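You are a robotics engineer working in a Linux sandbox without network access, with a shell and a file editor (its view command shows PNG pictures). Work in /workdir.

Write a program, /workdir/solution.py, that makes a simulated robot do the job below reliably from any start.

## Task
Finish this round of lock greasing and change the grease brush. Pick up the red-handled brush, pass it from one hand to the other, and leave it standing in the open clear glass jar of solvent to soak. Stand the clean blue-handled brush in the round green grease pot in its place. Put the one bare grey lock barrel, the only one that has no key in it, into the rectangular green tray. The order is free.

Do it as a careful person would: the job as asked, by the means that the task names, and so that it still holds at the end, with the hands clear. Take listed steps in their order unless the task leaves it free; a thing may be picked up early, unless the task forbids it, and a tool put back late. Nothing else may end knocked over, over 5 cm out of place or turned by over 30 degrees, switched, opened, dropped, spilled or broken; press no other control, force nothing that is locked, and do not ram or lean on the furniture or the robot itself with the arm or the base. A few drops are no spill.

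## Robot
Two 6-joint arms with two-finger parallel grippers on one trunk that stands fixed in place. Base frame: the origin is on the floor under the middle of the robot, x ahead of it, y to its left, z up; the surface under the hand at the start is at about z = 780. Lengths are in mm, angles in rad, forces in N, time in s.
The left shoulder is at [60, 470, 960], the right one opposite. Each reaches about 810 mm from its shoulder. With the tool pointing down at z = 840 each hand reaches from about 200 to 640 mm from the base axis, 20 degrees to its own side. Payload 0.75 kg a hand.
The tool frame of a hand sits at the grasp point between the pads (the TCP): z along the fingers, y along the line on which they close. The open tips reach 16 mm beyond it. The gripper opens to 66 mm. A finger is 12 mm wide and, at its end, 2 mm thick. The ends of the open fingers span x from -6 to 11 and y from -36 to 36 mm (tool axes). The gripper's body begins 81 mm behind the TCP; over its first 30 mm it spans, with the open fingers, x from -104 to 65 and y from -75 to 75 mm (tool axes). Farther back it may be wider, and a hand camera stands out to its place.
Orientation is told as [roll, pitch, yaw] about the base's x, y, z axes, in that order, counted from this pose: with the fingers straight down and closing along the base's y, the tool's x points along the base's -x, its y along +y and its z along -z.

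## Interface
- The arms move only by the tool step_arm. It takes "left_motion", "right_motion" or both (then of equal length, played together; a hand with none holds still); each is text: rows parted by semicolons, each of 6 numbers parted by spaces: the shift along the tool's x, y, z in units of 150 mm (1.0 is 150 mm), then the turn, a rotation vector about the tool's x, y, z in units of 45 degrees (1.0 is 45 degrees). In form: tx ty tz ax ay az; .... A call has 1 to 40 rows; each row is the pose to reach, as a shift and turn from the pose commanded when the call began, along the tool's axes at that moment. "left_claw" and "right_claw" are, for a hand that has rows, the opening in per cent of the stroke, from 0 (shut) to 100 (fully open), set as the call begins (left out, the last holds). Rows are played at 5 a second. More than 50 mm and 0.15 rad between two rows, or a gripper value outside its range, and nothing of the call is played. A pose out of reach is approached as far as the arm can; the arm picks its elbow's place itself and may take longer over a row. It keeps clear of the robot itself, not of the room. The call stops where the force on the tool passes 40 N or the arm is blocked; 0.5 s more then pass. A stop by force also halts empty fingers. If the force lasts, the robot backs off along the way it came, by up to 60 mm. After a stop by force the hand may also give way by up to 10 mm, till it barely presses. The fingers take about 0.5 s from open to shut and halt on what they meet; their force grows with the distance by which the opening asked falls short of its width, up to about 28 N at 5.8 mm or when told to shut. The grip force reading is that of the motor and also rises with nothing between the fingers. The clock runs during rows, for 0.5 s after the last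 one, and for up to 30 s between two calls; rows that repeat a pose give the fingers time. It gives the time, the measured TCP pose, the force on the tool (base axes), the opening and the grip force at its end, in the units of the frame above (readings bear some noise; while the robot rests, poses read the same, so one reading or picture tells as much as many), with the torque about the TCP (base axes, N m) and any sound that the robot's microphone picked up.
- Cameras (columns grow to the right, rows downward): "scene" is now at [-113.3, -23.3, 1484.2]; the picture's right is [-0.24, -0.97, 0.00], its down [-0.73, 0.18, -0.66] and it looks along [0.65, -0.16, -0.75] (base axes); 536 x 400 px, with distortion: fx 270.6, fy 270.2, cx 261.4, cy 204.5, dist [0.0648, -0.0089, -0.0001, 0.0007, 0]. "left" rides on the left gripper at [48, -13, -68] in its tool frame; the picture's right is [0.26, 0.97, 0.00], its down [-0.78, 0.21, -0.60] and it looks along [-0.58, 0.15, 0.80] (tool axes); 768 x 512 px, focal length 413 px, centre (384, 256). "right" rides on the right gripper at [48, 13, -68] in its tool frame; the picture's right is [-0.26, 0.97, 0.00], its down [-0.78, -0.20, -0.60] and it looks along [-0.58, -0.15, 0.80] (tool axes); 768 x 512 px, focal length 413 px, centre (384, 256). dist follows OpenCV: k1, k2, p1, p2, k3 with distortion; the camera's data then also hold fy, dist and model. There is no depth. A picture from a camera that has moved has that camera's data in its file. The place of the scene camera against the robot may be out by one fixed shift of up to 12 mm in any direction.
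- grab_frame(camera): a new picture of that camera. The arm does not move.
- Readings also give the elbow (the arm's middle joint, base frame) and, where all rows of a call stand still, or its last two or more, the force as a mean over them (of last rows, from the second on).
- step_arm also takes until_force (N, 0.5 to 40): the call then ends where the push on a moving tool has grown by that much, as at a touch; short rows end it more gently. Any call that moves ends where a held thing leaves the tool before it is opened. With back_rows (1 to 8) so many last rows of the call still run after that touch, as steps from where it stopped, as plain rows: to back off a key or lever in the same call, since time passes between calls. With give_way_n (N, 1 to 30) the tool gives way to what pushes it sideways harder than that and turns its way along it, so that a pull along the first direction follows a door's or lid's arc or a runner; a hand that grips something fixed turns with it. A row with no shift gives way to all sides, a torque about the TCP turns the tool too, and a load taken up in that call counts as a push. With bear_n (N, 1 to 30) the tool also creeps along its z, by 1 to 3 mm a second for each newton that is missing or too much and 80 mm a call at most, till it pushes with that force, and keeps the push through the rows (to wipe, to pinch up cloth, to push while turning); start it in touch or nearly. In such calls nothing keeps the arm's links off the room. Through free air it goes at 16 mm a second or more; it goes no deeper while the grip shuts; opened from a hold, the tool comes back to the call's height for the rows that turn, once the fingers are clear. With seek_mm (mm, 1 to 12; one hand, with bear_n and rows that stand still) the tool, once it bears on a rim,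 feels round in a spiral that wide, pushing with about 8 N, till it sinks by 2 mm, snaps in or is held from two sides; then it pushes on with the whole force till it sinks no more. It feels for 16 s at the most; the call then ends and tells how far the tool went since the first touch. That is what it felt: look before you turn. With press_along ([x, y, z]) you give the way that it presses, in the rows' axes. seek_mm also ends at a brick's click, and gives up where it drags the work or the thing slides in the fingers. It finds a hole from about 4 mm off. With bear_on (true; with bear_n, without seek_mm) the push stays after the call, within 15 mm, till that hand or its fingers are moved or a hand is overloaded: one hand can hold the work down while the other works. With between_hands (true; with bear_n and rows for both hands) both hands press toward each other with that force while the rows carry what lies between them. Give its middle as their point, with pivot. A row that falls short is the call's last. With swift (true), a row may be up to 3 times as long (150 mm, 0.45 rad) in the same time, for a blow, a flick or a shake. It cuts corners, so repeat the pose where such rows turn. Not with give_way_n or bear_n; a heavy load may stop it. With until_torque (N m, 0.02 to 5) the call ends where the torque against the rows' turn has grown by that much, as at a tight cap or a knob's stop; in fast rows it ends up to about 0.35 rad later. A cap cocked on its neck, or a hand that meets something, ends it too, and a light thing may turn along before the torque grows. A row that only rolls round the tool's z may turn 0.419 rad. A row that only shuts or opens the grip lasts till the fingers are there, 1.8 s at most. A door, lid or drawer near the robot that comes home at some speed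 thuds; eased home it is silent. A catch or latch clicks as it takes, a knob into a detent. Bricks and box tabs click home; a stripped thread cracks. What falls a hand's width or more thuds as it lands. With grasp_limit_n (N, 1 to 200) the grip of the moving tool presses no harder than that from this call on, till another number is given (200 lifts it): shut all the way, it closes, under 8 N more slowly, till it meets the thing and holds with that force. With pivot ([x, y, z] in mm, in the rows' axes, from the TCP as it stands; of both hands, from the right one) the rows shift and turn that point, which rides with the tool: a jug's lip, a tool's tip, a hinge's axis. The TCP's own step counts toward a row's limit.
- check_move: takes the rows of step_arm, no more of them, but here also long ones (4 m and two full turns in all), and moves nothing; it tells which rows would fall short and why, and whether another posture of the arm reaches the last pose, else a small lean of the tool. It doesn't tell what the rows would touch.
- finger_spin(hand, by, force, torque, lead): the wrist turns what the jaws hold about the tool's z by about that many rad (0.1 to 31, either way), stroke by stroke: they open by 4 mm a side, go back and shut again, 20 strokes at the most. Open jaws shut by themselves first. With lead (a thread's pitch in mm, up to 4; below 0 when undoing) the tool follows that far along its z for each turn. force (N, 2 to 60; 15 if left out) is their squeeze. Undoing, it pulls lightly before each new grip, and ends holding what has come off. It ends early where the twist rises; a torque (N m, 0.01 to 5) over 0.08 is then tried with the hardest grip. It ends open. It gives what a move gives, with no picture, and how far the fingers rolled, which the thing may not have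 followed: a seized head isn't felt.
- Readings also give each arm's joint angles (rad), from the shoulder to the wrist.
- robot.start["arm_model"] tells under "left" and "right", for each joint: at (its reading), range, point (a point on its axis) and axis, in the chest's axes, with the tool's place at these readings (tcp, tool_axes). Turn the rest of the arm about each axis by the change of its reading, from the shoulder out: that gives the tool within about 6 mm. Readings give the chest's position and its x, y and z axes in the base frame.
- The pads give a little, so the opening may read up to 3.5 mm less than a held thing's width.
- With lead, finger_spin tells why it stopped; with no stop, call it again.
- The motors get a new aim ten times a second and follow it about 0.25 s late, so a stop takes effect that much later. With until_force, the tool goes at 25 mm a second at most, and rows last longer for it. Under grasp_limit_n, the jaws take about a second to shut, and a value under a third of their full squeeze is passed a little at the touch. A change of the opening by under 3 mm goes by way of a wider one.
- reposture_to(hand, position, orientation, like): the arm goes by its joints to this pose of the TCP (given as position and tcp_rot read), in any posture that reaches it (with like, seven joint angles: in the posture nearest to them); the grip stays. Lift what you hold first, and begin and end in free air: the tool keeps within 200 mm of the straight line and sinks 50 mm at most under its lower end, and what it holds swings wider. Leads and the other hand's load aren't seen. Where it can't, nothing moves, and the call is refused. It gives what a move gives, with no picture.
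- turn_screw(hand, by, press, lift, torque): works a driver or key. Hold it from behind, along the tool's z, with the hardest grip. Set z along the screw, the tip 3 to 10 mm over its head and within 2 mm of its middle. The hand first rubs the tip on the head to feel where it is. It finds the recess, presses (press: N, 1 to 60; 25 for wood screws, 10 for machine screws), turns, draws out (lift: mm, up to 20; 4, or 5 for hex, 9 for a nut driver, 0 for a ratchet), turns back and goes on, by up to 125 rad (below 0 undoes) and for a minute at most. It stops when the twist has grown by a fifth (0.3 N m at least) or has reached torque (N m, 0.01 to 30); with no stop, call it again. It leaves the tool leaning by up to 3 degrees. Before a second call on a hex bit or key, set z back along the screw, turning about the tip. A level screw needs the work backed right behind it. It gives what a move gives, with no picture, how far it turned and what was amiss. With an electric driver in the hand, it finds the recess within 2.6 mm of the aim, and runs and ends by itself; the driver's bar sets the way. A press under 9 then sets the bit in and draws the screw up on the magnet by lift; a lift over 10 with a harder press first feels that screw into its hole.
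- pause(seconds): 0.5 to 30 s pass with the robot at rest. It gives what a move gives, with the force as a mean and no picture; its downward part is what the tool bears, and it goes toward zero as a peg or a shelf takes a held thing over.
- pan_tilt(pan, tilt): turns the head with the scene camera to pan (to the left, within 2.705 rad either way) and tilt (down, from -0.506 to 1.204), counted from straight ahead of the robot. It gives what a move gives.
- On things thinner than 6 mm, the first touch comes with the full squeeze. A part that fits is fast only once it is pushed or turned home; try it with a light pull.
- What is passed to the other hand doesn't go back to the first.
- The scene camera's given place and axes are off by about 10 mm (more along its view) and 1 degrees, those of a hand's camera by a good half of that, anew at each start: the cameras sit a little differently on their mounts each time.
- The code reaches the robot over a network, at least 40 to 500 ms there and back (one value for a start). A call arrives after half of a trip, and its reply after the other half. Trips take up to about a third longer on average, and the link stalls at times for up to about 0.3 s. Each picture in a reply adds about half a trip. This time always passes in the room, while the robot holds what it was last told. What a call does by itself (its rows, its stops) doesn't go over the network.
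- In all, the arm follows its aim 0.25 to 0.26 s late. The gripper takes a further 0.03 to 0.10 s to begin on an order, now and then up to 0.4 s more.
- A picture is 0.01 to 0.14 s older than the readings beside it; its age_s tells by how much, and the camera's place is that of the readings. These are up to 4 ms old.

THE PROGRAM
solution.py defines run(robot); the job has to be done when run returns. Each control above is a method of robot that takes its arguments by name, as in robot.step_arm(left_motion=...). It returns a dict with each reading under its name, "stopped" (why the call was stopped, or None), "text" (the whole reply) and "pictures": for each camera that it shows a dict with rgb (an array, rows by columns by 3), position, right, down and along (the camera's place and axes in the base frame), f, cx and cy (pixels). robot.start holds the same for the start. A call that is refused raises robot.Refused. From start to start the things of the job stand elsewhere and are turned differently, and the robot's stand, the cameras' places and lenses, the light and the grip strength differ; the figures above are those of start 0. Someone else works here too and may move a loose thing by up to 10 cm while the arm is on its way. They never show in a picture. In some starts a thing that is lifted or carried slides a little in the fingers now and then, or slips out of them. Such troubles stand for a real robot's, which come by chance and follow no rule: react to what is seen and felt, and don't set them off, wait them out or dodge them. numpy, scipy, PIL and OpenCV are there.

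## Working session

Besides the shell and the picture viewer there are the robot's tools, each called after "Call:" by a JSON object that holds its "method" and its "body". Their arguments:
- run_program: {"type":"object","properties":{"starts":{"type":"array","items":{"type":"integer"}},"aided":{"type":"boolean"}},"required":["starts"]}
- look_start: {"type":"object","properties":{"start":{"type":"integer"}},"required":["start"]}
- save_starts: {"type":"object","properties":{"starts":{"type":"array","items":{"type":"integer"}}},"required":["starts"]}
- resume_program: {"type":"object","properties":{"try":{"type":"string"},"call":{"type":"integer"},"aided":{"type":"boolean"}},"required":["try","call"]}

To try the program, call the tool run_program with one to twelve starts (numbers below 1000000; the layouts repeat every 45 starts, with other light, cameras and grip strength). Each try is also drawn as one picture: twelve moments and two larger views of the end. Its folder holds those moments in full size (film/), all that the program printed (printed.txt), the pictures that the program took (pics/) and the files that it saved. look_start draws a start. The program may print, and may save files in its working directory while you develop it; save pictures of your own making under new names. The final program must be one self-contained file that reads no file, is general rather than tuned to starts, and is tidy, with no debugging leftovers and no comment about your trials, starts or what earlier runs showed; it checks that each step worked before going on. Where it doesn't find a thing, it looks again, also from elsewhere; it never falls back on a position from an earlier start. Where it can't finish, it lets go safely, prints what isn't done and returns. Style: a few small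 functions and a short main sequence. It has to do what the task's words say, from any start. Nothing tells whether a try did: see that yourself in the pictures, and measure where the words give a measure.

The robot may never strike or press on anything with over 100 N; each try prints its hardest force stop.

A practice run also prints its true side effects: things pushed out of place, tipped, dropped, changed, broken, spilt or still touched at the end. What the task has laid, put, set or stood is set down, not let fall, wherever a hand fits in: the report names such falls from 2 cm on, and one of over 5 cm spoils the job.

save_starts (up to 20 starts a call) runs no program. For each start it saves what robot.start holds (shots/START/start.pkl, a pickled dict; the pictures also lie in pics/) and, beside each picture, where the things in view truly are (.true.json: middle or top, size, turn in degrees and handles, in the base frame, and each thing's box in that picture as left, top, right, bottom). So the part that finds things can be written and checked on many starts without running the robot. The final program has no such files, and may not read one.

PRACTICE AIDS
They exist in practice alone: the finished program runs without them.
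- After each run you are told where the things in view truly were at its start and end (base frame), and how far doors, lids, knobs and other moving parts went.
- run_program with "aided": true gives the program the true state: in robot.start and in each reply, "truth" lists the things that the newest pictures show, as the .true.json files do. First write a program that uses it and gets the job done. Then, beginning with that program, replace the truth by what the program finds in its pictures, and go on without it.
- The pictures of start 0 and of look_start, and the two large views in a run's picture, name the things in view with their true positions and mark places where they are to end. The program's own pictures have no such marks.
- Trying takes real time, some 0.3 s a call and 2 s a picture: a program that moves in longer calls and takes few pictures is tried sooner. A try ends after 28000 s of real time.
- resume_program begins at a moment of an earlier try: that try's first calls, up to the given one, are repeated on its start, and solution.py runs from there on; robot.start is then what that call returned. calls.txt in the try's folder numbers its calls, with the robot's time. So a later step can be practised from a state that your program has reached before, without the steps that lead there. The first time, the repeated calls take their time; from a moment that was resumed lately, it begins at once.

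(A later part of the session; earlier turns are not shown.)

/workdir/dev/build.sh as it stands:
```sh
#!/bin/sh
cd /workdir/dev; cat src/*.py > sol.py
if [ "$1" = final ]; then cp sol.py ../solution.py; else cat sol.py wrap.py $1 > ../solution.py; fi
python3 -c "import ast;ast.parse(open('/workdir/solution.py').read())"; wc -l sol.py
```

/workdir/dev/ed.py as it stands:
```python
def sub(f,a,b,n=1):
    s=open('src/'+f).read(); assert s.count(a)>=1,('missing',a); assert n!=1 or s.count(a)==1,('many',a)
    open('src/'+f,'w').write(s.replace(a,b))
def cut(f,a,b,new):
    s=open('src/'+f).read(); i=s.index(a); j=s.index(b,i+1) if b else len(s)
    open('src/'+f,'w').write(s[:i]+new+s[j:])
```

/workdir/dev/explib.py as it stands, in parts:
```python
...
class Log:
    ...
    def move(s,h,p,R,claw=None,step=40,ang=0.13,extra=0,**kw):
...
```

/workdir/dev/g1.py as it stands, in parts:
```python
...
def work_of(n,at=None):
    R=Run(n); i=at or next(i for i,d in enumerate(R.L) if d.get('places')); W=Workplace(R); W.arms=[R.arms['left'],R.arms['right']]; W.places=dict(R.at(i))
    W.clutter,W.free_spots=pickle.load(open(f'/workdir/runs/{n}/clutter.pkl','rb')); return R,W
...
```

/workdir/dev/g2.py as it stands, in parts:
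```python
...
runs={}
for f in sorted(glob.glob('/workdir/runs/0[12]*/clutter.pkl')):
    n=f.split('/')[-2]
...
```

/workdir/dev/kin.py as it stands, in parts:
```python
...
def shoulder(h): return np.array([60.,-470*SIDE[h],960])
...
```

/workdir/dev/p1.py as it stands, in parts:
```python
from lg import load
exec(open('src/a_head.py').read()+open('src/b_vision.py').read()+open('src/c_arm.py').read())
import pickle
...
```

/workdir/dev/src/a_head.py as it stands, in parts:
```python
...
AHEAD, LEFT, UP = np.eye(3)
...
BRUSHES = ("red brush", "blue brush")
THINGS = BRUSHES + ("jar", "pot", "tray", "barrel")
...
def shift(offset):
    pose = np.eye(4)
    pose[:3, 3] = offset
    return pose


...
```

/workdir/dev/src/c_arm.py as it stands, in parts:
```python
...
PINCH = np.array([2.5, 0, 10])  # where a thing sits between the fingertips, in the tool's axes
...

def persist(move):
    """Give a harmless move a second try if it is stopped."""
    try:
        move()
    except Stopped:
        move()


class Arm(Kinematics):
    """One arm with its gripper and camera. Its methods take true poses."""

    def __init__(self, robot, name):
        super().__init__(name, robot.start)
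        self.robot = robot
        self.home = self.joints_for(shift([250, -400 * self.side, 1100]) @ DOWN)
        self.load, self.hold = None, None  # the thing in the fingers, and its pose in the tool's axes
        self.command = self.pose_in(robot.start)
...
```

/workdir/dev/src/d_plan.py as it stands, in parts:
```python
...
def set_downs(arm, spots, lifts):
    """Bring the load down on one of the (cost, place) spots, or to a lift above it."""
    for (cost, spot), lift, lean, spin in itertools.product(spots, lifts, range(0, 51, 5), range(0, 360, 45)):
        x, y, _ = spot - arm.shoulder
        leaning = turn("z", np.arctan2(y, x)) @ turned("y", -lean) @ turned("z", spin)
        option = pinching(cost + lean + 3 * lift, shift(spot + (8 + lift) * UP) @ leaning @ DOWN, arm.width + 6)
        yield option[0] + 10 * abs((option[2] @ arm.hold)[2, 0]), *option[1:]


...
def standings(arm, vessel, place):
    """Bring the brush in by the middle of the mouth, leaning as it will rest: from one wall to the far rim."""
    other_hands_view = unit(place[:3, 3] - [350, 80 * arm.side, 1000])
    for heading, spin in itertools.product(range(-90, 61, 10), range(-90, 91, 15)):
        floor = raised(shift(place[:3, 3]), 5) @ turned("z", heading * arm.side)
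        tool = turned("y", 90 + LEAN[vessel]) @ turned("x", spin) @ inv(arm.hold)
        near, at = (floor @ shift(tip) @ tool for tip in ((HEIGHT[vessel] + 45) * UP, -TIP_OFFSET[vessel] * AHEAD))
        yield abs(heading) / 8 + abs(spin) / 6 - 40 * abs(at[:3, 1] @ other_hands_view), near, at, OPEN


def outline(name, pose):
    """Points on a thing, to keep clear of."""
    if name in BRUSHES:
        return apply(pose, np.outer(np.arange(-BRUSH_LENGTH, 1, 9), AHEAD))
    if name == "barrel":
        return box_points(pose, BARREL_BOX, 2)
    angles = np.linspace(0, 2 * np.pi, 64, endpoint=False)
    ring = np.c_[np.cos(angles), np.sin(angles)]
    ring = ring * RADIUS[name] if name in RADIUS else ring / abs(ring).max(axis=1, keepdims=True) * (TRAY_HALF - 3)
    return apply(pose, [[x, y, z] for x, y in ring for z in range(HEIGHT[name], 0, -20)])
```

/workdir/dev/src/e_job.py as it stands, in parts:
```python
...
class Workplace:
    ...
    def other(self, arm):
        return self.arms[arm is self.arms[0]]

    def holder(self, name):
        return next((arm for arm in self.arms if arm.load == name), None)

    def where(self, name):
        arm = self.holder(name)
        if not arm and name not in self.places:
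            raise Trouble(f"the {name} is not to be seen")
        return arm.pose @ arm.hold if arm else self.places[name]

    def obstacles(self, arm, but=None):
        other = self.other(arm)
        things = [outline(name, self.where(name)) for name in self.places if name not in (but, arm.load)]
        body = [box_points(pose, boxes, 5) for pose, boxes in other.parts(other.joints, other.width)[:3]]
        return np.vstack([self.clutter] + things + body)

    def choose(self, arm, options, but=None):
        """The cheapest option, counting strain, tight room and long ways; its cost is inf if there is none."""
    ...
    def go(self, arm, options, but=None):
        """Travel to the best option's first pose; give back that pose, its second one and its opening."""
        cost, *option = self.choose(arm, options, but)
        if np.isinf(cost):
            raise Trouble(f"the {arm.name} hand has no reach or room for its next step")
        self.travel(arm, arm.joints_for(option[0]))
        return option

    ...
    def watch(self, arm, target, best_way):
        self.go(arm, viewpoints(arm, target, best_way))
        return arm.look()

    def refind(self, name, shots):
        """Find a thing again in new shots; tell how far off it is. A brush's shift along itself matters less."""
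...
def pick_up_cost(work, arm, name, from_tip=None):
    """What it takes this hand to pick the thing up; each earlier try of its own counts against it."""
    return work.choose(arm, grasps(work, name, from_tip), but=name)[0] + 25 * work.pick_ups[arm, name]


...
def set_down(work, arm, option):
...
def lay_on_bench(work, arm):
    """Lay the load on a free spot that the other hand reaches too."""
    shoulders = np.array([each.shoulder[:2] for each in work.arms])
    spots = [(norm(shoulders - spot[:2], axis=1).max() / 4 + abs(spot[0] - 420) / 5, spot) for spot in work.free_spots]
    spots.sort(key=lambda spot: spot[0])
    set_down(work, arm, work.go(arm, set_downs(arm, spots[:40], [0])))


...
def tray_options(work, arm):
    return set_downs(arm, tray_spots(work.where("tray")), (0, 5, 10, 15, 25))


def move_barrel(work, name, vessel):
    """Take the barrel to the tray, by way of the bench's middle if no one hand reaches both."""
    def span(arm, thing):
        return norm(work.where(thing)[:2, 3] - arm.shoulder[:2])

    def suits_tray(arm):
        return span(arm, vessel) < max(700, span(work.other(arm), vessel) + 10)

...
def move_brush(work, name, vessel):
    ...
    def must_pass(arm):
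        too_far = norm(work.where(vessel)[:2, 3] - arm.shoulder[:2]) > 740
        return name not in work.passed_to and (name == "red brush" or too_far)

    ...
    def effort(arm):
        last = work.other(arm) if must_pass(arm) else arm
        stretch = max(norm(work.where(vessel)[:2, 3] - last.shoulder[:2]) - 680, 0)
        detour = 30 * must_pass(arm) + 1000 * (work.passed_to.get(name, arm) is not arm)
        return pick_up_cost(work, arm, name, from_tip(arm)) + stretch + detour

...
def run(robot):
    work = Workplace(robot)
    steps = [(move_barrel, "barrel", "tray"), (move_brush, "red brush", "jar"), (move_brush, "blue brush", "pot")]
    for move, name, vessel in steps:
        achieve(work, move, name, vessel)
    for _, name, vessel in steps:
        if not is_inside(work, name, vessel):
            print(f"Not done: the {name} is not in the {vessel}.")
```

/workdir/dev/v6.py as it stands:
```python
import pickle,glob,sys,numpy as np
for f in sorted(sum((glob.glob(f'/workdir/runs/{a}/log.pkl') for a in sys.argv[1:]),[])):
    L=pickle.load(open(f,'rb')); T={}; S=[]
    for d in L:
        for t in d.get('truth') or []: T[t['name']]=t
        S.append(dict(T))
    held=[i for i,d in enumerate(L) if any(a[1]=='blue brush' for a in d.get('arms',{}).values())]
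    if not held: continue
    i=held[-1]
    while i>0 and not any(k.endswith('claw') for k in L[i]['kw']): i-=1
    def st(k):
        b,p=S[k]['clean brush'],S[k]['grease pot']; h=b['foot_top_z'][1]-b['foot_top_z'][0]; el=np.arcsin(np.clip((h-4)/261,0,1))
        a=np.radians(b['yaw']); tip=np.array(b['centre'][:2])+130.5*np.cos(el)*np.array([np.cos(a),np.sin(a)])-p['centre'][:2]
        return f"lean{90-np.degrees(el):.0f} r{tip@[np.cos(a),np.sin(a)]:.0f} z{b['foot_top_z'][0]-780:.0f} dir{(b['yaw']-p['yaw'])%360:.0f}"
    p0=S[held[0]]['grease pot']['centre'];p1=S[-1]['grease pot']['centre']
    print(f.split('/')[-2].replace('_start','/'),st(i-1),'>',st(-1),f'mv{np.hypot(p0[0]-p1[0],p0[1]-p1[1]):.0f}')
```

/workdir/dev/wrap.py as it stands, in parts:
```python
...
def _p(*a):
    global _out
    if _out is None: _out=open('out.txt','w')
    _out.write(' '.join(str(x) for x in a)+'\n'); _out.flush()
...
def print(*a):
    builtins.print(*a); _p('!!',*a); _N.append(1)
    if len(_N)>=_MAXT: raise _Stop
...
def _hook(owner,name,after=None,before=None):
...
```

```bash
cd /workdir/dev; cat /tmp/g2.txt | paste - - | column -t -s$'\t' | cut -c1-130; python3 v6.py '021*'; cd ../runs; awk '/== pick_up/{p=1} p' 021_start40/out.txt | grep -v "o66\|PIC\|find [rbjpt][elaor][dutr ][ ey1]" | cut -c1-180 | head -32; grep -B4 -A2 "stopped in" 021_start36/out.txt | cut -c1-150;  grep "differ\|tray\|set_downs\| o1[89] " 021_start32/out.txt | cut -c1-170
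```

```text
021/23 lean40 r17 z4 dir97 > lean47 r34 z1 dir106 mv0
021/32 lean39 r14 z1 dir178 > lean44 r25 z1 dir181 mv1
021/36 lean38 r13 z3 dir175 > lean41 r19 z1 dir174 mv2
021/40 lean39 r16 z1 dir183 > lean43 r24 z1 dir182 mv0
021/41 lean39 r13 z4 dir195 > lean46 r30 z1 dir218 mv1
021/44 lean41 r22 z4 dir199 > lean43 r25 z2 dir200 mv0
== pick_up right barrel
  choose right barrel_grasps 181.5 [609.2 -89.6 795.1] x[-6.5  4.2 -6.3] z[ 6.4 -1.5 -7.5] 36 0.4s
  find barrel 1 0.65 (array([614., -90., 786.]), 110, 0) true ([616.0, -86.0, 786.0], 112.0, 88, [779.0, 794.0]) 0.7s
  choose right barrel_grasps 190.5 [608.9 -89.8 795. ] x[-5.8  5.3 -6.2] z[ 6.6 -1.5 -7.4] 36 0.5s
38 r t105.7 n4 o36 [606.1 -87.1 835.9] low34.1 lag [-2.8  2.9  1. ] 0.4 F [-25. -23.   1.] w 36.1    
39 r t107.0 n2  [607.4 -85.7 818.3] low16.4 lag [-1.5  4.3  5.5] 0.7 F [-2. -0.  6.] w 36.1    
40 r t108.5 n3  [607.6 -88.9 805.2] low3.4 lag [-1.5  3.4  3.6] 0.6 F [-9. -9.  5.] w 36.1    
41 r t109.8 n2  [607.8 -89.2 802.2] low0.5 lag [-2.3  4.3  7.1] 0.8 F [-14. -10.   9.] w 36.0    
42 r t111.2 n3  [610.8 -87.  802.4] low0.5 lag [-0.1  7.1 17.5] 0.9 F [-18. -12.  14.] w 36.0    
43 r t112.3 n1  [611.2 -86.6 802.3] low0.4 lag [0.3 7.5 6.9] 1.1 F [5. 6. 5.] w 35.9    
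44 r t113.9 n3 o22 [611.  -88.  800.4] low0.6 lag [-0.   6.1  5. ] 0.8 F [15. 16.  4.] w 20.9    
45 r t115.4 n3  [611.1 -88.  800.3] low0.5 lag [ 3.3  8.8 15.4] 1.8 F [16. 19.  9.] w 20.9    
46 r t116.9 n3  [610.9 -88.1 800.1] low0.3 lag [ 5.6 10.7 24.3] 2.7 F [ 5.  6. 12.] w 20.5    
47 r t118.0 n1  [609.6 -89.1 800.3] low0.6 lag [ 4.3  9.7 15.3] 2.4 F [26. 24.  5.] w 20.2    
48 r t119.5 n3 o0 [609.  -89.9 799.4] low0.7 lag [ 3.7  9.  14.5] 2.0 F [8. 8. 7.] w 12.6    
49 r t121.3 n4  [605.5 -94.4 800.5] low1.7 lag [ -4.9   0.1 -25.5] 2.1 F [16. 15. -9.] w 12.6    ([613.0, -90.0, 787.0], 86.0, 89, [779.0, 795.0])
50 r t123.4 n6  [608.4 -92.3 824.7] low25.9 lag [ -4.9  -1.7 -27.6] 2.5 F [12. 12. -8.] w 12.6    ([617.0, -87.0, 811.0], 116.0, 88, [804.0, 819.0])
51 r t125.1 n4  [609.8 -93.5 835.8] low37.1 lag [ -3.8  -4.8 -32.4] 3.1 F [-2. -3. -9.] w 12.6    ([618.0, -89.0, 822.0], 116.0, 88, [814.0, 830.0])
52 r t126.8 n4  [551.2 -67.7 849.6] low50.9 lag [ -0.7  -0.8 -22.8] 2.0 F [22. 24. -5.] w 12.6    ([559.0, -63.0, 836.0], 84.0, 89, [828.0, 844.0])
== lay_on_bench right
  choose right set_downs 172.1 [417.9 -49.6 798. ] x[-7.6  6.4 -0. ] z[  0.  -0. -10.] 18.6 0.1s
53 r t129.6 n9  [399.  -36.8 871.4] low75.2 lag [  0.2  -3.2 -21.7] 2.2 F [ 5.  6. -6.] w 12.6    ([397.0, -29.0, 859.0], -14.0, 128, [841.0, 876.0])
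54 r t131.3 n4  [417.5 -46.9 844.9] low48.9 lag [-0.4  2.7  7. ] 0.5 F [4. 6. 6.] w 12.6    ([416.0, -39.0, 832.0], -16.0, 128, [815.0, 849.0])
55 r t132.6 n2  [418.3 -46.4 823.4] low27.3 lag [0.4 3.2 7.5] 0.8 F [4. 5. 6.] w 12.6    ([417.0, -38.0, 811.0], -16.0, 128, [794.0, 828.0])
56 r t134.1 n3  [417.4 -48.2 813.6] low17.6 lag [-0.1  3.1  7.4] 0.8 F [2. 1. 5.] w 12.6    ([416.0, -40.0, 801.0], -16.0, 128, [784.0, 818.0])
57 r t135.7 n3  [417.9 -48.4 808.6] low12.5 lag [-0.   4.5 11.9] 0.9 F [-1.  1. 10.] w 12.5    ([416.0, -41.0, 796.0], -16.0, 128, [779.0, 813.0])
58 r t137.3 n4  [418.5 -44.8 805.3] low9.1 lag [ 0.8  9.5 22.3] 2.3 F [ 2.  6. 18.] w 12.6    ([417.0, -36.0, 793.0], -24.0, 114, [779.0, 807.0])
59 r t138.4 n1  [417.3 -45.2 803.8] low7.7 lag [-0.4  9.1 10.5] 2.0 F [-3. -1.  6.] w 12.5    ([416.0, -37.0, 791.0], -36.0, 106, [780.0, 803.0])
60 r t140.3 n3 o18 [417.8 -51.7 797.7] low1.6 lag [0.  2.6 4.3] 0.6 F [-6. -8.  4.] w 18.2    ([413.0, -38.0, 786.0], 136.0, 88, [779.0, 794.0])
61 r t141.9 n4  [416.8 -53.  806.8] low10.6 lag [ -4.6  -2.7 -21.3] 2.1 F [ 5.  7. -8.] w 18.2    
62 r t143.9 n5  [416.6 -53.2 823.1] low26.9 lag [ -5.4  -3.5 -23.4] 2.7 F [ -2.  -3. -10.] w 18.2    
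63 r t145.6 n4  [418.4 -51.6 839.1] low43.1 lag [ -4.4  -2.9 -23. ] 2.5 F [ -2.  -2. -10.] w 18.2    
59 r t130.7 n1  [627.6 -65.9 804. ] low6.9 lag [2.5 0.8 7. ] 0.8 F [-26. -18.   4.] w 12.2    ([635.0, -58.0, 795.0], -158.0, 103, [782.0, 808.0])
60 r t132.1 n3 o18 [627.5 -66.2 802.7] low4.6 lag [2.4 0.5 5.7] 0.5 F [-23. -16.   4.] w 18.1    ([638.0, -57.0, 790.0], 83.0, 88, [783.0, 798.0])
61 r t133.5 n4  [626.6 -67.  808. ] low9.9 lag [ -2.4  -3.  -27.4] 2.2 F [-4. -3. -7.] w 18.1    
62 r t135.2 n5  [628.1 -66.2 828.3] low30.2 lag [ -1.1  -2.4 -29.2] 2.3 F [31. 20. -7.] w 18.1    
63 r t135.9 n4  [627.3 -66.2 829. ] low30.9 lag [0. 0. 0.] 0.0 F [-9. -6. -0.] w 18.1 stopped in row 1 (right hand): the force on the tool passed its 
64 r t137.5 n3  [628.4 -66.5 841.7] low43.6 lag [0. 0. 0.] 0.0 F [-21. -14.  -2.] w 18.1 stopped in row 3 (right hand): the force on the tool passed i
!! Looking again: the right arm was stopped.
65 l t142.3 n21 o66 [ 250.4  403.3 1103. ] low306.9 lag [-1.4  1.9  3.1] 1.5 F [11. -5.  7.] w 66.0   ['stops so far: 2, the hardest at 40 N'] 
  find tray 12 0.91 (array([ 662., -102.,  780.]), 80, 0) true ([660.0, -100.0, 797.0], 79.0, 0, [780.0, 815.0]) 1.0s
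== put_in_tray right
  choose right set_downs 108.9 [ 657.5 -119.1  810.5] x[-8.9  3.  -3.5] z[ 4.3  2.5 -8.7] 38.5 3.8s
  find tray 1 0.96 (array([ 728., -154.,  780.]), 80, 0) true ([729.0, -151.0, 797.0], 77.0, 0, [780.0, 815.0]) 0.3s
  choose right set_downs 161.7 [ 720.7 -170.   824.8] x[-6.4 -2.9 -7.1] z[ 6.4  2.9 -7.1] 38.5 3.1s
  find tray 1 0.97 (array([ 730., -154.,  780.]), 75, 0) true ([729.0, -151.0, 797.0], 77.0, 0, [780.0, 815.0]) 0.2s
  choose right set_downs 159.3 [ 721.5 -169.7  824.8] x[-6.4 -2.9 -7.1] z[ 6.4  2.9 -7.1] 38.4 3.0s
  find tray 1 0.91 (array([ 736., -154.,  780.]), 75, 0) true ([729.0, -151.0, 797.0], 77.0, 0, [780.0, 815.0]) 0.2s
== differ True 25
  find tray 12 0.93 (array([ 730., -154.,  780.]), 80, 0) true ([729.0, -151.0, 797.0], 77.0, 0, [780.0, 815.0]) 0.9s
== differ False 7bash: column: command not found
```

```bash
cd /workdir/runs; cat /tmp/g2.txt; awk '/== lay_on_bench/{p=1} p' 021_start40/out.txt | grep "==\|!!\|choose\|find barrel" | cut -c1-180 | head -22
```

```text
0 47/55 85/98 9/9 9/9 -18/-18 -23/-22
1 54/59 63/66 14/15 10/10 -22/-21 -23/-23
2 41/43 23/25 9/9 7/7 -21/-21 -24/-23
3 28/35 100/119 6/6 9/9 -21/-21 -24/-23
4 41/43 52/53 22/24 16/19 -22/-21 -23/-23
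5 46/49 36/39 11/11 inf/inf(8) -20/-20 -15/-12
6 47/53 120/122 7/7 8/8 -21/-19 -25/-25
7 53/55 88/97 36/37 10/10 -20/-20 -22/-22
8 37/49 77/88 35/41 11/12 -20/-20 -20/-20
9 18/19 53/60 9/9 9/9 -7/-4 -24/-24
10 28/34 80/87 11/11 10/10 -17/-17 -23/-23
11 16/16 102/110 11/11 8/9 -20/-19 -25/-25
12 77/96 58/63 11/12 13/13 -23/-23 -22/-22
13 52/53 121/127 10/10 60/63 -20/-19 -23/-23
14 52/54 68/85 7/7 13/15 -24/-23 -22/-21
15 30/32 82/95 12/12 9/9 -17/-16 -23/-23
16 30/34 93/103 8/8 11/12 -20/-20 -25/-24
17 55/67 47/53 8/9 10/11 -19/-18 -23/-23
18 41/55 73/79 8/9 7/7 -18/-17 -25/-24
19 25/33 122/126 7/7 8/9 -13/-12 -24/-24
20 33/34 58/63 9/10 9/9 -22/-21 -24/-24
21 53/58 68/83 11/11 11/12 -23/-22 -23/-23
22 26/33 69/78 7/7 12/13 -19/-19 -23/-22
23 22/26 77/82 8/8 9/9 -8/-6 -24/-23
24 54/59 62/69 8/9 40/44 -24/-23 -23/-22
25 37/42 115/126 12/14 9/10 -23/-22 -23/-23
26 54/58 65/72 6/6 9/10 -21/-21 -22/-21
27 17/18 60/65 14/16 10/10 -13/-12 -25/-25
28 42/43 57/62 8/8 10/11 -21/-20 -23/-22
29 31/38 107/126 8/9 9/9 -17/-17 -24/-24
30 54/58 76/92 65/76 10/10 -22/-22 -25/-24
31 50/55 73/81 11/11 11/12 -19/-19 -23/-23
32 38/42 98/111 10/11 7/8 -19/-18 -23/-23
33 32/34 103/108 10/11 9/9 -15/-14 -23/-22
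34 31/33 74/80 7/7 8/8 -22/-21 -23/-22
35 43/45 121/130 8/8 11/12 -22/-22 -24/-24
36 38/42 117/123 6/7 10/10 -22/-22 -23/-23
37 78/84 50/57 6/6 12/12 -23/-23 -22/-22
38 40/46 72/85 36/38 inf/inf(8) -23/-22 -19/-18
39 29/33 46/50 9/9 8/9 -20/-20 -23/-23
40 200/255 50/52 16/20 13/13 -22/-21 -21/-21
41 59/62 120/126 11/11 9/9 -19/-18 -24/-23
42 27/30 39/42 10/10 8/8 -20/-19 -23/-23
43 67/72 79/94 7/7 6/6 -20/-19 -23/-21
44 33/36 30/30 14/16 12/13 -22/-22 -22/-21
== lay_on_bench right
  choose right set_downs 172.1 [417.9 -49.6 798. ] x[-7.6  6.4 -0. ] z[  0.  -0. -10.] 18.6 0.1s
== differ False 7
  choose left barrel_grasps inf None None 0.3s
  choose right barrel_grasps inf None None 0.3s
== pick_up left barrel
  choose left barrel_grasps inf None None 0.3s
!! Looking again: the left hand has no reach or room for its next step.
  find barrel 12 0.87 (array([408., -42., 786.]), 135, 0) true ([412.0, -39.0, 786.0], 135.0, 88, [779.0, 794.0]) 2.3s
  choose left barrel_grasps 34.1 [408.5 -42.5 796.3] x[-7.   7.  -1.7] z[ 1.2 -1.2 -9.8] 36 0.1s
  choose right barrel_grasps 16.8 [409.8 -43.8 796. ] x[-7.1  7.1 -0. ] z[  0.  -0. -10.] 36 0.1s
== pick_up left barrel
  choose left barrel_grasps 34.1 [408.5 -42.5 796.3] x[-7.   7.  -1.7] z[ 1.2 -1.2 -9.8] 36 0.1s
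  find barrel 1 0.97 (array([410., -44., 786.]), 135, 0) true ([412.0, -39.0, 786.0], 135.0, 88, [779.0, 794.0]) 0.6s
  choose left barrel_grasps 30.8 [410.5 -44.5 796.3] x[-7.   7.  -1.7] z[ 1.2 -1.2 -9.8] 36 0.1s
== put_in_tray left
  choose left set_downs 48.5 [620.8 104.9 800.8] x[-9.2 -2.4 -3. ] z[ 3.5 -2.3 -9.1] 18.4 1.0s
  choose right viewpoints -27.9 [456.1 -91.6 949.5] x[-4.7 -8.1 -3.4] z[ 1.7  3.  -9.4] 66 0.0s
  choose left set_downs 47.7 [622.8 104.9 800.8] x[-9.2 -2.4 -3. ] z[ 3.5 -2.3 -9.1] 18.4 0.9s
  choose left viewpoints -40.7 [ 467.4  192.  1038.3] x[-7.1  7.1 -0. ] z[  0.  -0. -10.] 66 0.0s
  find barrel 1 0.95 (array([628., 102., 786.]), 5, 0) true ([625.0, 107.0, 790.0], -173.0, 88, [783.0, 798.0]) 0.6s
== differ False 7
```

```bash
cd /workdir/dev; cat > /tmp/e.py <<'EOF'
from ed import *
cut('c_arm.py','def persist','class Arm','''def persist(move):
    """Give a harmless move more tries if it is stopped."""
    for _ in range(3):
        with suppress(Stopped):
            return move()
    return move()


''')
sub('d_plan.py','range(0, 51, 5), range(0, 360, 45)','range(0, 71, 5), range(0, 360, 45)')
sub('d_plan.py','option[0] + 10 * abs(','option[0] + 40 * abs(')
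sub('d_plan.py','range(-90, 61, 10)','range(-180, 180, 10)')
sub('e_job.py','(0, 5, 10, 15, 25)','(0, 5, 10, 15, 25, 35)')
sub('e_job.py','''    set_down(work, arm, work.go(arm, set_downs(arm, spots[:40], [0])))
''','''    name = arm.load
    set_down(work, arm, work.go(arm, set_downs(arm, spots[:40], [0])))
    work.refind(name, [work.watch(arm, middle(name, work.where(name)), UP)])
''')
sub('d_plan.py','def outline(','''def middle(name, pose):
    return outline(name, pose).mean(axis=0)


def outline(''')
sub('e_job.py','''    def obstacles(self''','''    def span(self, arm, name):
        return norm(self.where(name)[:2, 3] - arm.shoulder[:2])

    def obstacles(self''')
sub('e_job.py','''    def span(arm, thing):
        return norm(work.where(thing)[:2, 3] - arm.shoulder[:2])

''','')
sub('e_job.py','span(arm, vessel) < max(700, span(work.other(arm), vessel) + 10)','work.span(arm, vessel) < max(700, work.span(work.other(arm), vessel) + 10)')
sub('e_job.py','too_far = norm(work.where(vessel)[:2, 3] - arm.shoulder[:2]) > 740','too_far = work.span(arm, vessel) > max(740, work.span(work.other(arm), vessel))')
sub('e_job.py','max(norm(work.where(vessel)[:2, 3] - last.shoulder[:2]) - 680, 0)','max(work.span(last, vessel) - 680, 0)')
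EOF
PYTHONPATH=. python3 /tmp/e.py; ./build.sh
cat > g3.py <<'EOF'
from g1 import *
runs={}
for f in sorted(glob.glob('/workdir/runs/0[12]*/clutter.pkl')):
    n=f.split('/')[-2]
    if '021'>n>='015': runs[int(n.split('start')[1])%45]=n
rng=np.random.default_rng(int(sys.argv[1])); cnt=Counter(); bad={}
for k in sorted(runs):
    R,W=work_of(runs[k]); P0=dict(W.places); L,Rr=W.arms
    for a in W.arms: a.joints=a.home
    for name in THINGS:
      for rep in range(1 if name=='tray' else 3):
        for _ in range(20):
            W.places=dict(P0); an=rng.uniform(0,6.3); W.places[name]=shift(rng.uniform(55,100)*np.array([np.cos(an),np.sin(an),0]))@P0[name]
            oth=np.vstack([W.clutter]+[outline(n,p) for n,p in P0.items() if n!=name])
            if norm(outline(name,W.places[name])[::3,None,:2]-oth[:,:2],axis=2).min()>25: break
        else: continue
        if name=='barrel': c=min(pick_up_cost(W,a,'barrel') for a in W.arms)
        elif name in BRUSHES: c=min(pick_up_cost(W,a,name,110 if name[0]=='r' or a is L else 155) for a in W.arms)
        elif name=='tray':
            a=min(W.arms,key=lambda a:W.span(a,name)); a.load,a.hold,a.width='barrel',shift(PINCH),12.4
            c=W.choose(a,tray_options(W,a))[0]; a.load=None;a.width=66
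        else:
            a,n=(L,'red brush') if name=='jar' else (Rr,'blue brush')
            a.load,a.hold=n,shift([160,0,8]); c=W.choose(a,standings(a,name,W.places[name]))[0]; a.load=None
        cnt[name]+=1
        if np.isinf(c): bad.setdefault(name,[]).append((k,*map(int,middle(name,W.places[name])[:2]),int(min(W.span(a,name) for a in W.arms))))
print(cnt,bad)
EOF
(OMP_NUM_THREADS=1 python3 g3.py 1 > /tmp/g3.txt 2>&1 &); OMP_NUM_THREADS=1 timeout 570 python3 g3.py 0; sleep 5; cat /tmp/g3.txt
```

```text
1091 sol.py
Counter({'jar': 135, 'pot': 135, 'barrel': 135, 'blue brush': 134, 'red brush': 132, 'tray': 45}) {'barrel': [(1, 663, -29, 747), (12, 628, -62, 699), (12, 618, -94, 673), (17, 608, -193, 614), (17, 642, -185, 648), (25, 648, -183, 655), (31, 641, -125, 676), (37, 639, 3, 743), (37, 623, -78, 686), (40, 701, -122, 729), (40, 674, -150, 692), (40, 688, -81, 738), (41, 666, -185, 670), (41, 687, -190, 687), (43, 686, -96, 729)]}
```

```bash
cd /workdir/dev; cat /tmp/g3.txt; cat > x2.py <<'EOF'

# dev: open the fingers once mid-carry, to exercise the recovery code
_CASE={(341,-83):('barrel','put_in_tray'),(273,-101):('barrel','descend'),(343,-161):('red brush','hand_over'),(380,-209):('red brush','find_held_brush'),
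       (318,-249):('red brush','stand_in'),(310,-213):('red brush','viewpoints'),(299,-250):('blue brush','stand_in'),(293,-185):('blue brush','viewpoints')}
_DONE=[]
def _inj(where):
    t=[t for t in _LOG[0]['truth'] if t['name']=='grease brush'][0]['centre']
    case=min(_CASE,key=lambda c:norm(np.subtract(c,t[:2]))); name,at=_CASE[case]; a=_W[0].holder(name)
    if at==where and a and not _DONE:
        _DONE.append(1); _p('== INJECT',name,where)
        for c in (70,0): a.robot.step_arm(**{a.name+'_motion':';'.join(['0 0 0 0 0 0']*4),a.name+'_claw':c})
for _n in ('put_in_tray','descend','hand_over','find_held_brush','stand_in','viewpoints'):
    _hook(None,_n,before=lambda *a,_n=_n,**k:_inj(_n))
_MAXT=5
EOF
./build.sh x2.py
```

```text
Counter({'blue brush': 135, 'jar': 135, 'pot': 135, 'barrel': 135, 'red brush': 132, 'tray': 45}) {'barrel': [(0, 622, -209, 620), (0, 619, -188, 626), (5, 643, 26, 732), (12, 626, -51, 704), (14, 649, 1, 753), (17, 645, -160, 662), (24, 658, -15, 751), (30, 661, -27, 747), (32, 654, -114, 692), (37, 614, -79, 678), (38, 612, -23, 710), (40, 676, -61, 739), (40, 696, -61, 756), (40, 677, -124, 707), (41, 697, -80, 746), (43, 703, -172, 709), (43, 709, -100, 747)]}
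1091 sol.py
```

Call:
{"method": "run_program", "body": {"starts": [0,3,6,8,9,10,11,16], "aided": true}}

```text
start 0: the program ran to its end; ended at 512 s after 236 calls; force stops 0; side effects: none; picture: runs/022_start0/film.png
truly, at the start (base frame, mm): grease brush middle [341.0, -83.0, 784.0], turned 117.0 degrees; wash jar middle [495.0, 148.0, 821.0], turned 1.0 degrees; clean brush middle [432.0, -348.0, 784.0], turned 88.0 degrees; grease pot middle [550.0, -228.0, 814.0], turned 119.0 degrees; lock barrel middle [566.0, -136.0, 786.0], turned 112.0 degrees; parts tray middle [579.0, -3.0, 797.0], turned 161.0 degrees; sample key middle [610.0, 240.0, 855.0], turned 90.0 degrees; test lock middle [610.0, 246.0, 832.0], turned to 0.0 degrees (shut 0.0, open 90.0)
truly, at the end (base frame, mm): grease brush middle [538.0, 145.0, 890.0], turned 179.0 degrees; wash jar middle [495.0, 148.0, 821.0], turned 1.0 degrees; clean brush middle [609.0, -230.0, 871.0], turned -179.0 degrees; grease pot middle [547.0, -228.0, 814.0], turned 118.0 degrees; lock barrel middle [576.0, 20.0, 790.0], turned 144.0 degrees; parts tray middle [579.0, -3.0, 797.0], turned 161.0 degrees; zero key middle [554.0, -514.0, 830.0], slid to -0.0 (shut 0.0, open 6.0); count key middle [554.0, -543.0, 830.0], slid to -0.0 (shut 0.0, open 6.0); grease pump middle [657.0, 550.0, 976.0], slid to -0.0 (shut 0.0, open 22.0)
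truly, parts that move: test lock turns from 0 (shut) to 90 (open) degrees: 0 at the start, 0 to 0 on the way, 0 at the end; grease pump slides from 0 (shut) to 22 (open) mm: -0 at the start, -0 to -0 on the way, -0 at the end; zero key slides from 0 (shut) to 6 (open) mm: -0 at the start, -0 to -0 on the way, -0 at the end; spare key turns from -30 (shut) to 150 (open) degrees: -0 at the start, -0 to -0 on the way, -0 at the end; count key slides from 0 (shut) to 6 (open) mm: -0 at the start, -0 to -0 on the way, -0 at the end
Looking again: the barrel slipped out of the right hand.

start 3: the program ran to its end; ended at 456 s after 192 calls; force stops 0; side effects: lock barrel was let fall 5 cm into its place; picture: runs/022_start3/film.png
truly, at the start (base frame, mm): grease brush middle [273.0, -101.0, 784.0], turned -91.0 degrees; wash jar middle [435.0, 165.0, 821.0], turned -12.0 degrees; clean brush middle [436.0, -198.0, 784.0], turned 90.0 degrees; grease pot middle [521.0, -344.0, 814.0], turned -150.0 degrees; lock barrel middle [566.0, -136.0, 786.0], turned 112.0 degrees; parts tray middle [592.0, 0.0, 797.0], turned 12.0 degrees; sample key middle [610.0, 240.0, 855.0], turned 90.0 degrees; test lock middle [610.0, 246.0, 832.0], turned to 0.0 degrees (shut 0.0, open 90.0)
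truly, at the end (base frame, mm): grease brush middle [273.0, -101.0, 784.0], turned -91.0 degrees; wash jar middle [435.0, 165.0, 821.0], turned -12.0 degrees; clean brush middle [436.0, -198.0, 784.0], turned 90.0 degrees; grease pot middle [521.0, -344.0, 814.0], turned -150.0 degrees; lock barrel middle [588.0, -37.0, 800.0], turned -104.0 degrees; parts tray middle [592.0, -1.0, 797.0], turned 13.0 degrees; zero key middle [554.0, -514.0, 830.0], slid to -0.0 (shut 0.0, open 6.0); count key middle [554.0, -543.0, 830.0], slid to -0.0 (shut 0.0, open 6.0)
truly, parts that move: test lock turns from 0 (shut) to 90 (open) degrees: 0 at the start, 0 to 0 on the way, 0 at the end; grease pump slides from 0 (shut) to 22 (open) mm: -0 at the start, -0 to -0 on the way, -0 at the end; spare key turns from -30 (shut) to 150 (open) degrees: -0 at the start, -0 to -0 on the way, -0 at the end; zero key slides from 0 (shut) to 6 (open) mm: -0 at the start, -0 to -0 on the way, -0 at the end; count key slides from 0 (shut) to 6 (open) mm: -0 at the start, -0 to -0 on the way, -0 at the end
Looking again: the barrel slipped out of the right hand.
Looking again: the barrel is not to be seen.
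Looking again: the barrel is not to be seen.
Looking again: the barrel is not to be seen.
Looking again: the barrel is not to be seen.

start 6: the program ran to its end; ended at 449 s after 231 calls; force stops 0; side effects: none; picture: runs/022_start6/film.png
truly, at the start (base frame, mm): grease brush middle [343.0, -161.0, 784.0], turned -94.0 degrees; wash jar middle [472.0, 179.0, 821.0], turned 116.0 degrees; clean brush middle [478.0, -253.0, 784.0], turned -94.0 degrees; grease pot middle [575.0, -396.0, 814.0], turned -123.0 degrees; lock barrel middle [616.0, -185.0, 786.0], turned 112.0 degrees; parts tray middle [649.0, -79.0, 797.0], turned 98.0 degrees
truly, at the end (base frame, mm): grease brush middle [514.0, 168.0, 891.0], turned 167.0 degrees; wash jar middle [472.0, 179.0, 821.0], turned 116.0 degrees; clean brush middle [637.0, -390.0, 870.0], turned -171.0 degrees; grease pot middle [575.0, -396.0, 814.0], turned -123.0 degrees; lock barrel middle [672.0, -92.0, 790.0], turned 37.0 degrees; parts tray middle [648.0, -79.0, 797.0], turned 98.0 degrees
truly, parts that move: test lock turns from 0 (shut) to 90 (open) degrees: 0 at the start, 0 to 0 on the way, 0 at the end; spare key turns from -30 (shut) to 150 (open) degrees: -0 at the start, -0 to -0 on the way, -0 at the end; grease pump slides from 0 (shut) to 22 (open) mm: -0 at the start, -0 to -0 on the way, -0 at the end; zero key slides from 0 (shut) to 6 (open) mm: -0 at the start, -0 to -0 on the way, -0 at the end; count key slides from 0 (shut) to 6 (open) mm: -0 at the start, -0 to -0 on the way, -0 at the end
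Looking again: the red brush slipped out of the right hand.

start 8: the program ran to its end; ended at 485 s after 238 calls; force stops 0; side effects: none; picture: runs/022_start8/film.png
truly, at the start (base frame, mm): grease brush middle [380.0, -209.0, 784.0], turned 90.0 degrees; wash jar middle [573.0, 126.0, 821.0], turned 40.0 degrees; clean brush middle [322.0, -246.0, 784.0], turned 87.0 degrees; grease pot middle [466.0, -225.0, 814.0], turned 41.0 degrees; lock barrel middle [566.0, -136.0, 786.0], turned 112.0 degrees; parts tray middle [607.0, -32.0, 797.0], turned -158.0 degrees; sample key middle [610.0, 240.0, 855.0], turned 90.0 degrees
truly, at the end (base frame, mm): grease brush middle [614.0, 112.0, 891.0], turned 164.0 degrees; wash jar middle [573.0, 126.0, 821.0], turned 40.0 degrees; clean brush middle [527.0, -226.0, 871.0], turned 179.0 degrees; grease pot middle [466.0, -225.0, 814.0], turned 41.0 degrees; lock barrel middle [615.0, -35.0, 790.0], turned 129.0 degrees; parts tray middle [606.0, -31.0, 797.0], turned -158.0 degrees; zero key middle [554.0, -514.0, 830.0], slid to -0.0 (shut 0.0, open 6.0); count key middle [554.0, -543.0, 830.0], slid to -0.0 (shut 0.0, open 6.0); grease pump middle [657.0, 550.0, 976.0], slid to -0.0 (shut 0.0, open 22.0)
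truly, parts that move: grease pump slides from 0 (shut) to 22 (open) mm: -0 at the start, -0 to -0 on the way, -0 at the end; test lock turns from 0 (shut) to 90 (open) degrees: 0 at the start, 0 to 0 on the way, 0 at the end; spare key turns from -30 (shut) to 150 (open) degrees: -0 at the start, -0 to -0 on the way, -0 at the end; zero key slides from 0 (shut) to 6 (open) mm: -0 at the start, -0 to -0 on the way, -0 at the end; count key slides from 0 (shut) to 6 (open) mm: -0 at the start, -0 to -0 on the way, -0 at the end
Looking again: the left hand missed the red brush.
Looking again: the red brush slipped out of the right hand.

start 9: the program ran to its end; ended at 553 s after 255 calls; force stops 0; side effects: brush is still touched; picture: runs/022_start9/film.png
truly, at the start (base frame, mm): grease brush middle [318.0, -249.0, 784.0], turned -95.0 degrees; wash jar middle [639.0, 88.0, 821.0], turned 156.0 degrees; clean brush middle [437.0, -163.0, 784.0], turned 99.0 degrees; grease pot middle [551.0, -347.0, 814.0], turned -65.0 degrees; lock barrel middle [566.0, -186.0, 786.0], turned 112.0 degrees; parts tray middle [610.0, -73.0, 797.0], turned 22.0 degrees; lock set middle [695.0, -336.0, 789.0], turned 150.0 degrees; sample key middle [610.0, 190.0, 855.0], turned 90.0 degrees; test lock middle [610.0, 196.0, 832.0], turned to 0.0 degrees (shut 0.0, open 90.0); key pair middle [744.0, -398.0, 809.0], turned 79.0 degrees
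truly, at the end (base frame, mm): grease brush middle [234.0, 403.0, 1111.0], turned 178.0 degrees; wash jar middle [639.0, 88.0, 821.0], turned 156.0 degrees; clean brush middle [437.0, -163.0, 784.0], turned 99.0 degrees; grease pot middle [551.0, -347.0, 814.0], turned -65.0 degrees; lock barrel middle [612.0, -75.0, 790.0], turned 128.0 degrees; parts tray middle [609.0, -74.0, 797.0], turned 22.0 degrees; zero key middle [554.0, -564.0, 830.0], slid to -0.0 (shut 0.0, open 6.0); grease pump middle [657.0, 500.0, 976.0], slid to -0.0 (shut 0.0, open 22.0); count key middle [554.0, -593.0, 830.0], slid to -0.0 (shut 0.0, open 6.0)
truly, parts that move: test lock turns from 0 (shut) to 90 (open) degrees: 0 at the start, 0 to 0 on the way, 0 at the end; grease pump slides from 0 (shut) to 22 (open) mm: -0 at the start, -0 to -0 on the way, -0 at the end; spare key turns from -30 (shut) to 150 (open) degrees: -0 at the start, -0 to -0 on the way, -0 at the end; zero key slides from 0 (shut) to 6 (open) mm: -0 at the start, -0 to -0 on the way, -0 at the end; count key slides from 0 (shut) to 6 (open) mm: -0 at the start, -0 to -0 on the way, -0 at the end
Looking again: the red brush slipped out of the left hand.
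Looking again: the left hand has no reach or room for its next step.
Looking again: the left hand has no reach or room for its next step.
Looking again: the left hand has no reach or room for its next step.
Looking again: the left hand has no reach or room for its next step.

start 10: the program ran to its end; ended at 397 s after 193 calls; force stops 0; side effects: none; picture: runs/022_start10/film.png
truly, at the start (base frame, mm): grease brush middle [310.0, -213.0, 784.0], turned 88.0 degrees; wash jar middle [428.0, 89.0, 821.0], turned 38.0 degrees; clean brush middle [412.0, -237.0, 784.0], turned 91.0 degrees; grease pot middle [517.0, -339.0, 814.0], turned -88.0 degrees; lock barrel middle [566.0, -136.0, 786.0], turned 112.0 degrees; parts tray middle [602.0, -25.0, 797.0], turned 177.0 degrees; sample key middle [610.0, 240.0, 855.0], turned 90.0 degrees; test lock middle [610.0, 246.0, 832.0], turned to 0.0 degrees (shut 0.0, open 90.0)
truly, at the end (base frame, mm): grease brush middle [469.0, 100.0, 890.0], turned -170.0 degrees; wash jar middle [428.0, 89.0, 821.0], turned 38.0 degrees; clean brush middle [578.0, -333.0, 871.0], turned -167.0 degrees; grease pot middle [517.0, -339.0, 814.0], turned -88.0 degrees; lock barrel middle [592.0, -32.0, 790.0], turned 81.0 degrees; parts tray middle [598.0, -28.0, 797.0], turned 177.0 degrees; zero key middle [554.0, -514.0, 830.0], slid to -0.0 (shut 0.0, open 6.0); count key middle [554.0, -543.0, 830.0], slid to -0.0 (shut 0.0, open 6.0)
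truly, parts that move: test lock turns from 0 (shut) to 90 (open) degrees: 0 at the start, 0 to 0 on the way, 0 at the end; grease pump slides from 0 (shut) to 22 (open) mm: -0 at the start, -0 to -0 on the way, -0 at the end; spare key turns from -30 (shut) to 150 (open) degrees: -0 at the start, -0 to -0 on the way, -0 at the end; zero key slides from 0 (shut) to 6 (open) mm: -0 at the start, -0 to -0 on the way, -0 at the end; count key slides from 0 (shut) to 6 (open) mm: -0 at the start, -0 to -0 on the way, -0 at the end
Looking again: the red brush slipped out of the left hand.

start 11: the program ran to its end; ended at 537 s after 231 calls; force stops 0; side effects: none; picture: runs/022_start11/film.png
truly, at the start (base frame, mm): grease brush middle [299.0, -250.0, 784.0], turned 93.0 degrees; wash jar middle [560.0, 92.0, 821.0], turned 121.0 degrees; clean brush middle [427.0, -182.0, 784.0], turned -66.0 degrees; grease pot middle [572.0, -362.0, 814.0], turned 15.0 degrees; lock barrel middle [566.0, -186.0, 786.0], turned 112.0 degrees; parts tray middle [643.0, -59.0, 797.0], turned 75.0 degrees; sample key middle [610.0, 190.0, 855.0], turned 90.0 degrees; test lock middle [610.0, 196.0, 832.0], turned to 0.0 degrees (shut 0.0, open 90.0)
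truly, at the end (base frame, mm): grease brush middle [603.0, 90.0, 891.0], turned 180.0 degrees; wash jar middle [560.0, 92.0, 821.0], turned 121.0 degrees; clean brush middle [636.0, -352.0, 877.0], turned -169.0 degrees; grease pot middle [572.0, -362.0, 814.0], turned 15.0 degrees; lock barrel middle [642.0, -74.0, 790.0], turned 77.0 degrees; parts tray middle [638.0, -62.0, 797.0], turned 75.0 degrees; grease pump middle [657.0, 500.0, 976.0], slid to -0.0 (shut 0.0, open 22.0); zero key middle [554.0, -564.0, 830.0], slid to -0.0 (shut 0.0, open 6.0)
truly, parts that move: test lock turns from 0 (shut) to 90 (open) degrees: 0 at the start, 0 to 0 on the way, 0 at the end; grease pump slides from 0 (shut) to 22 (open) mm: -0 at the start, -0 to -0 on the way, -0 at the end; spare key turns from -30 (shut) to 150 (open) degrees: -0 at the start, -0 to -0 on the way, -0 at the end; zero key slides from 0 (shut) to 6 (open) mm: -0 at the start, -0 to -0 on the way, -0 at the end; count key slides from 0 (shut) to 6 (open) mm: -0 at the start, -0 to -0 on the way, -0 at the end
Looking again: the blue brush slipped out of the right hand.

start 16: the program ran to its end; ended at 445 s after 218 calls; force stops 0; side effects: none; picture: runs/022_start16/film.png
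truly, at the start (base frame, mm): grease brush middle [293.0, -185.0, 784.0], turned -86.0 degrees; wash jar middle [561.0, 148.0, 821.0], turned -165.0 degrees; clean brush middle [457.0, -92.0, 784.0], turned -94.0 degrees; grease pot middle [570.0, -352.0, 814.0], turned 6.0 degrees; lock barrel middle [566.0, -136.0, 786.0], turned 112.0 degrees; parts tray middle [620.0, -19.0, 797.0], turned 43.0 degrees; sample key middle [610.0, 240.0, 855.0], turned 90.0 degrees; test lock middle [610.0, 246.0, 832.0], turned to 0.0 degrees (shut 0.0, open 90.0)
truly, at the end (base frame, mm): grease brush middle [602.0, 134.0, 891.0], turned 165.0 degrees; wash jar middle [561.0, 148.0, 821.0], turned -165.0 degrees; clean brush middle [616.0, -394.0, 871.0], turned 143.0 degrees; grease pot middle [571.0, -352.0, 814.0], turned 6.0 degrees; lock barrel middle [607.0, -33.0, 790.0], turned -146.0 degrees; parts tray middle [620.0, -19.0, 797.0], turned 43.0 degrees; zero key middle [554.0, -514.0, 830.0], slid to -0.0 (shut 0.0, open 6.0); count key middle [554.0, -543.0, 830.0], slid to -0.0 (shut 0.0, open 6.0); grease pump middle [657.0, 550.0, 976.0], slid to -0.0 (shut 0.0, open 22.0)
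truly, parts that move: test lock turns from 0 (shut) to 90 (open) degrees: 0 at the start, 0 to 0 on the way, 0 at the end; grease pump slides from 0 (shut) to 22 (open) mm: -0 at the start, -0 to -0 on the way, -0 at the end; spare key turns from -30 (shut) to 150 (open) degrees: -0 at the start, -0 to -0 on the way, -0 at the end; zero key slides from 0 (shut) to 6 (open) mm: -0 at the start, -0 to -0 on the way, -0 at the end; count key slides from 0 (shut) to 6 (open) mm: -0 at the start, -0 to -0 on the way, -0 at the end
Looking again: the blue brush slipped out of the right hand.
Looking again: the blue brush is not to be seen.
```

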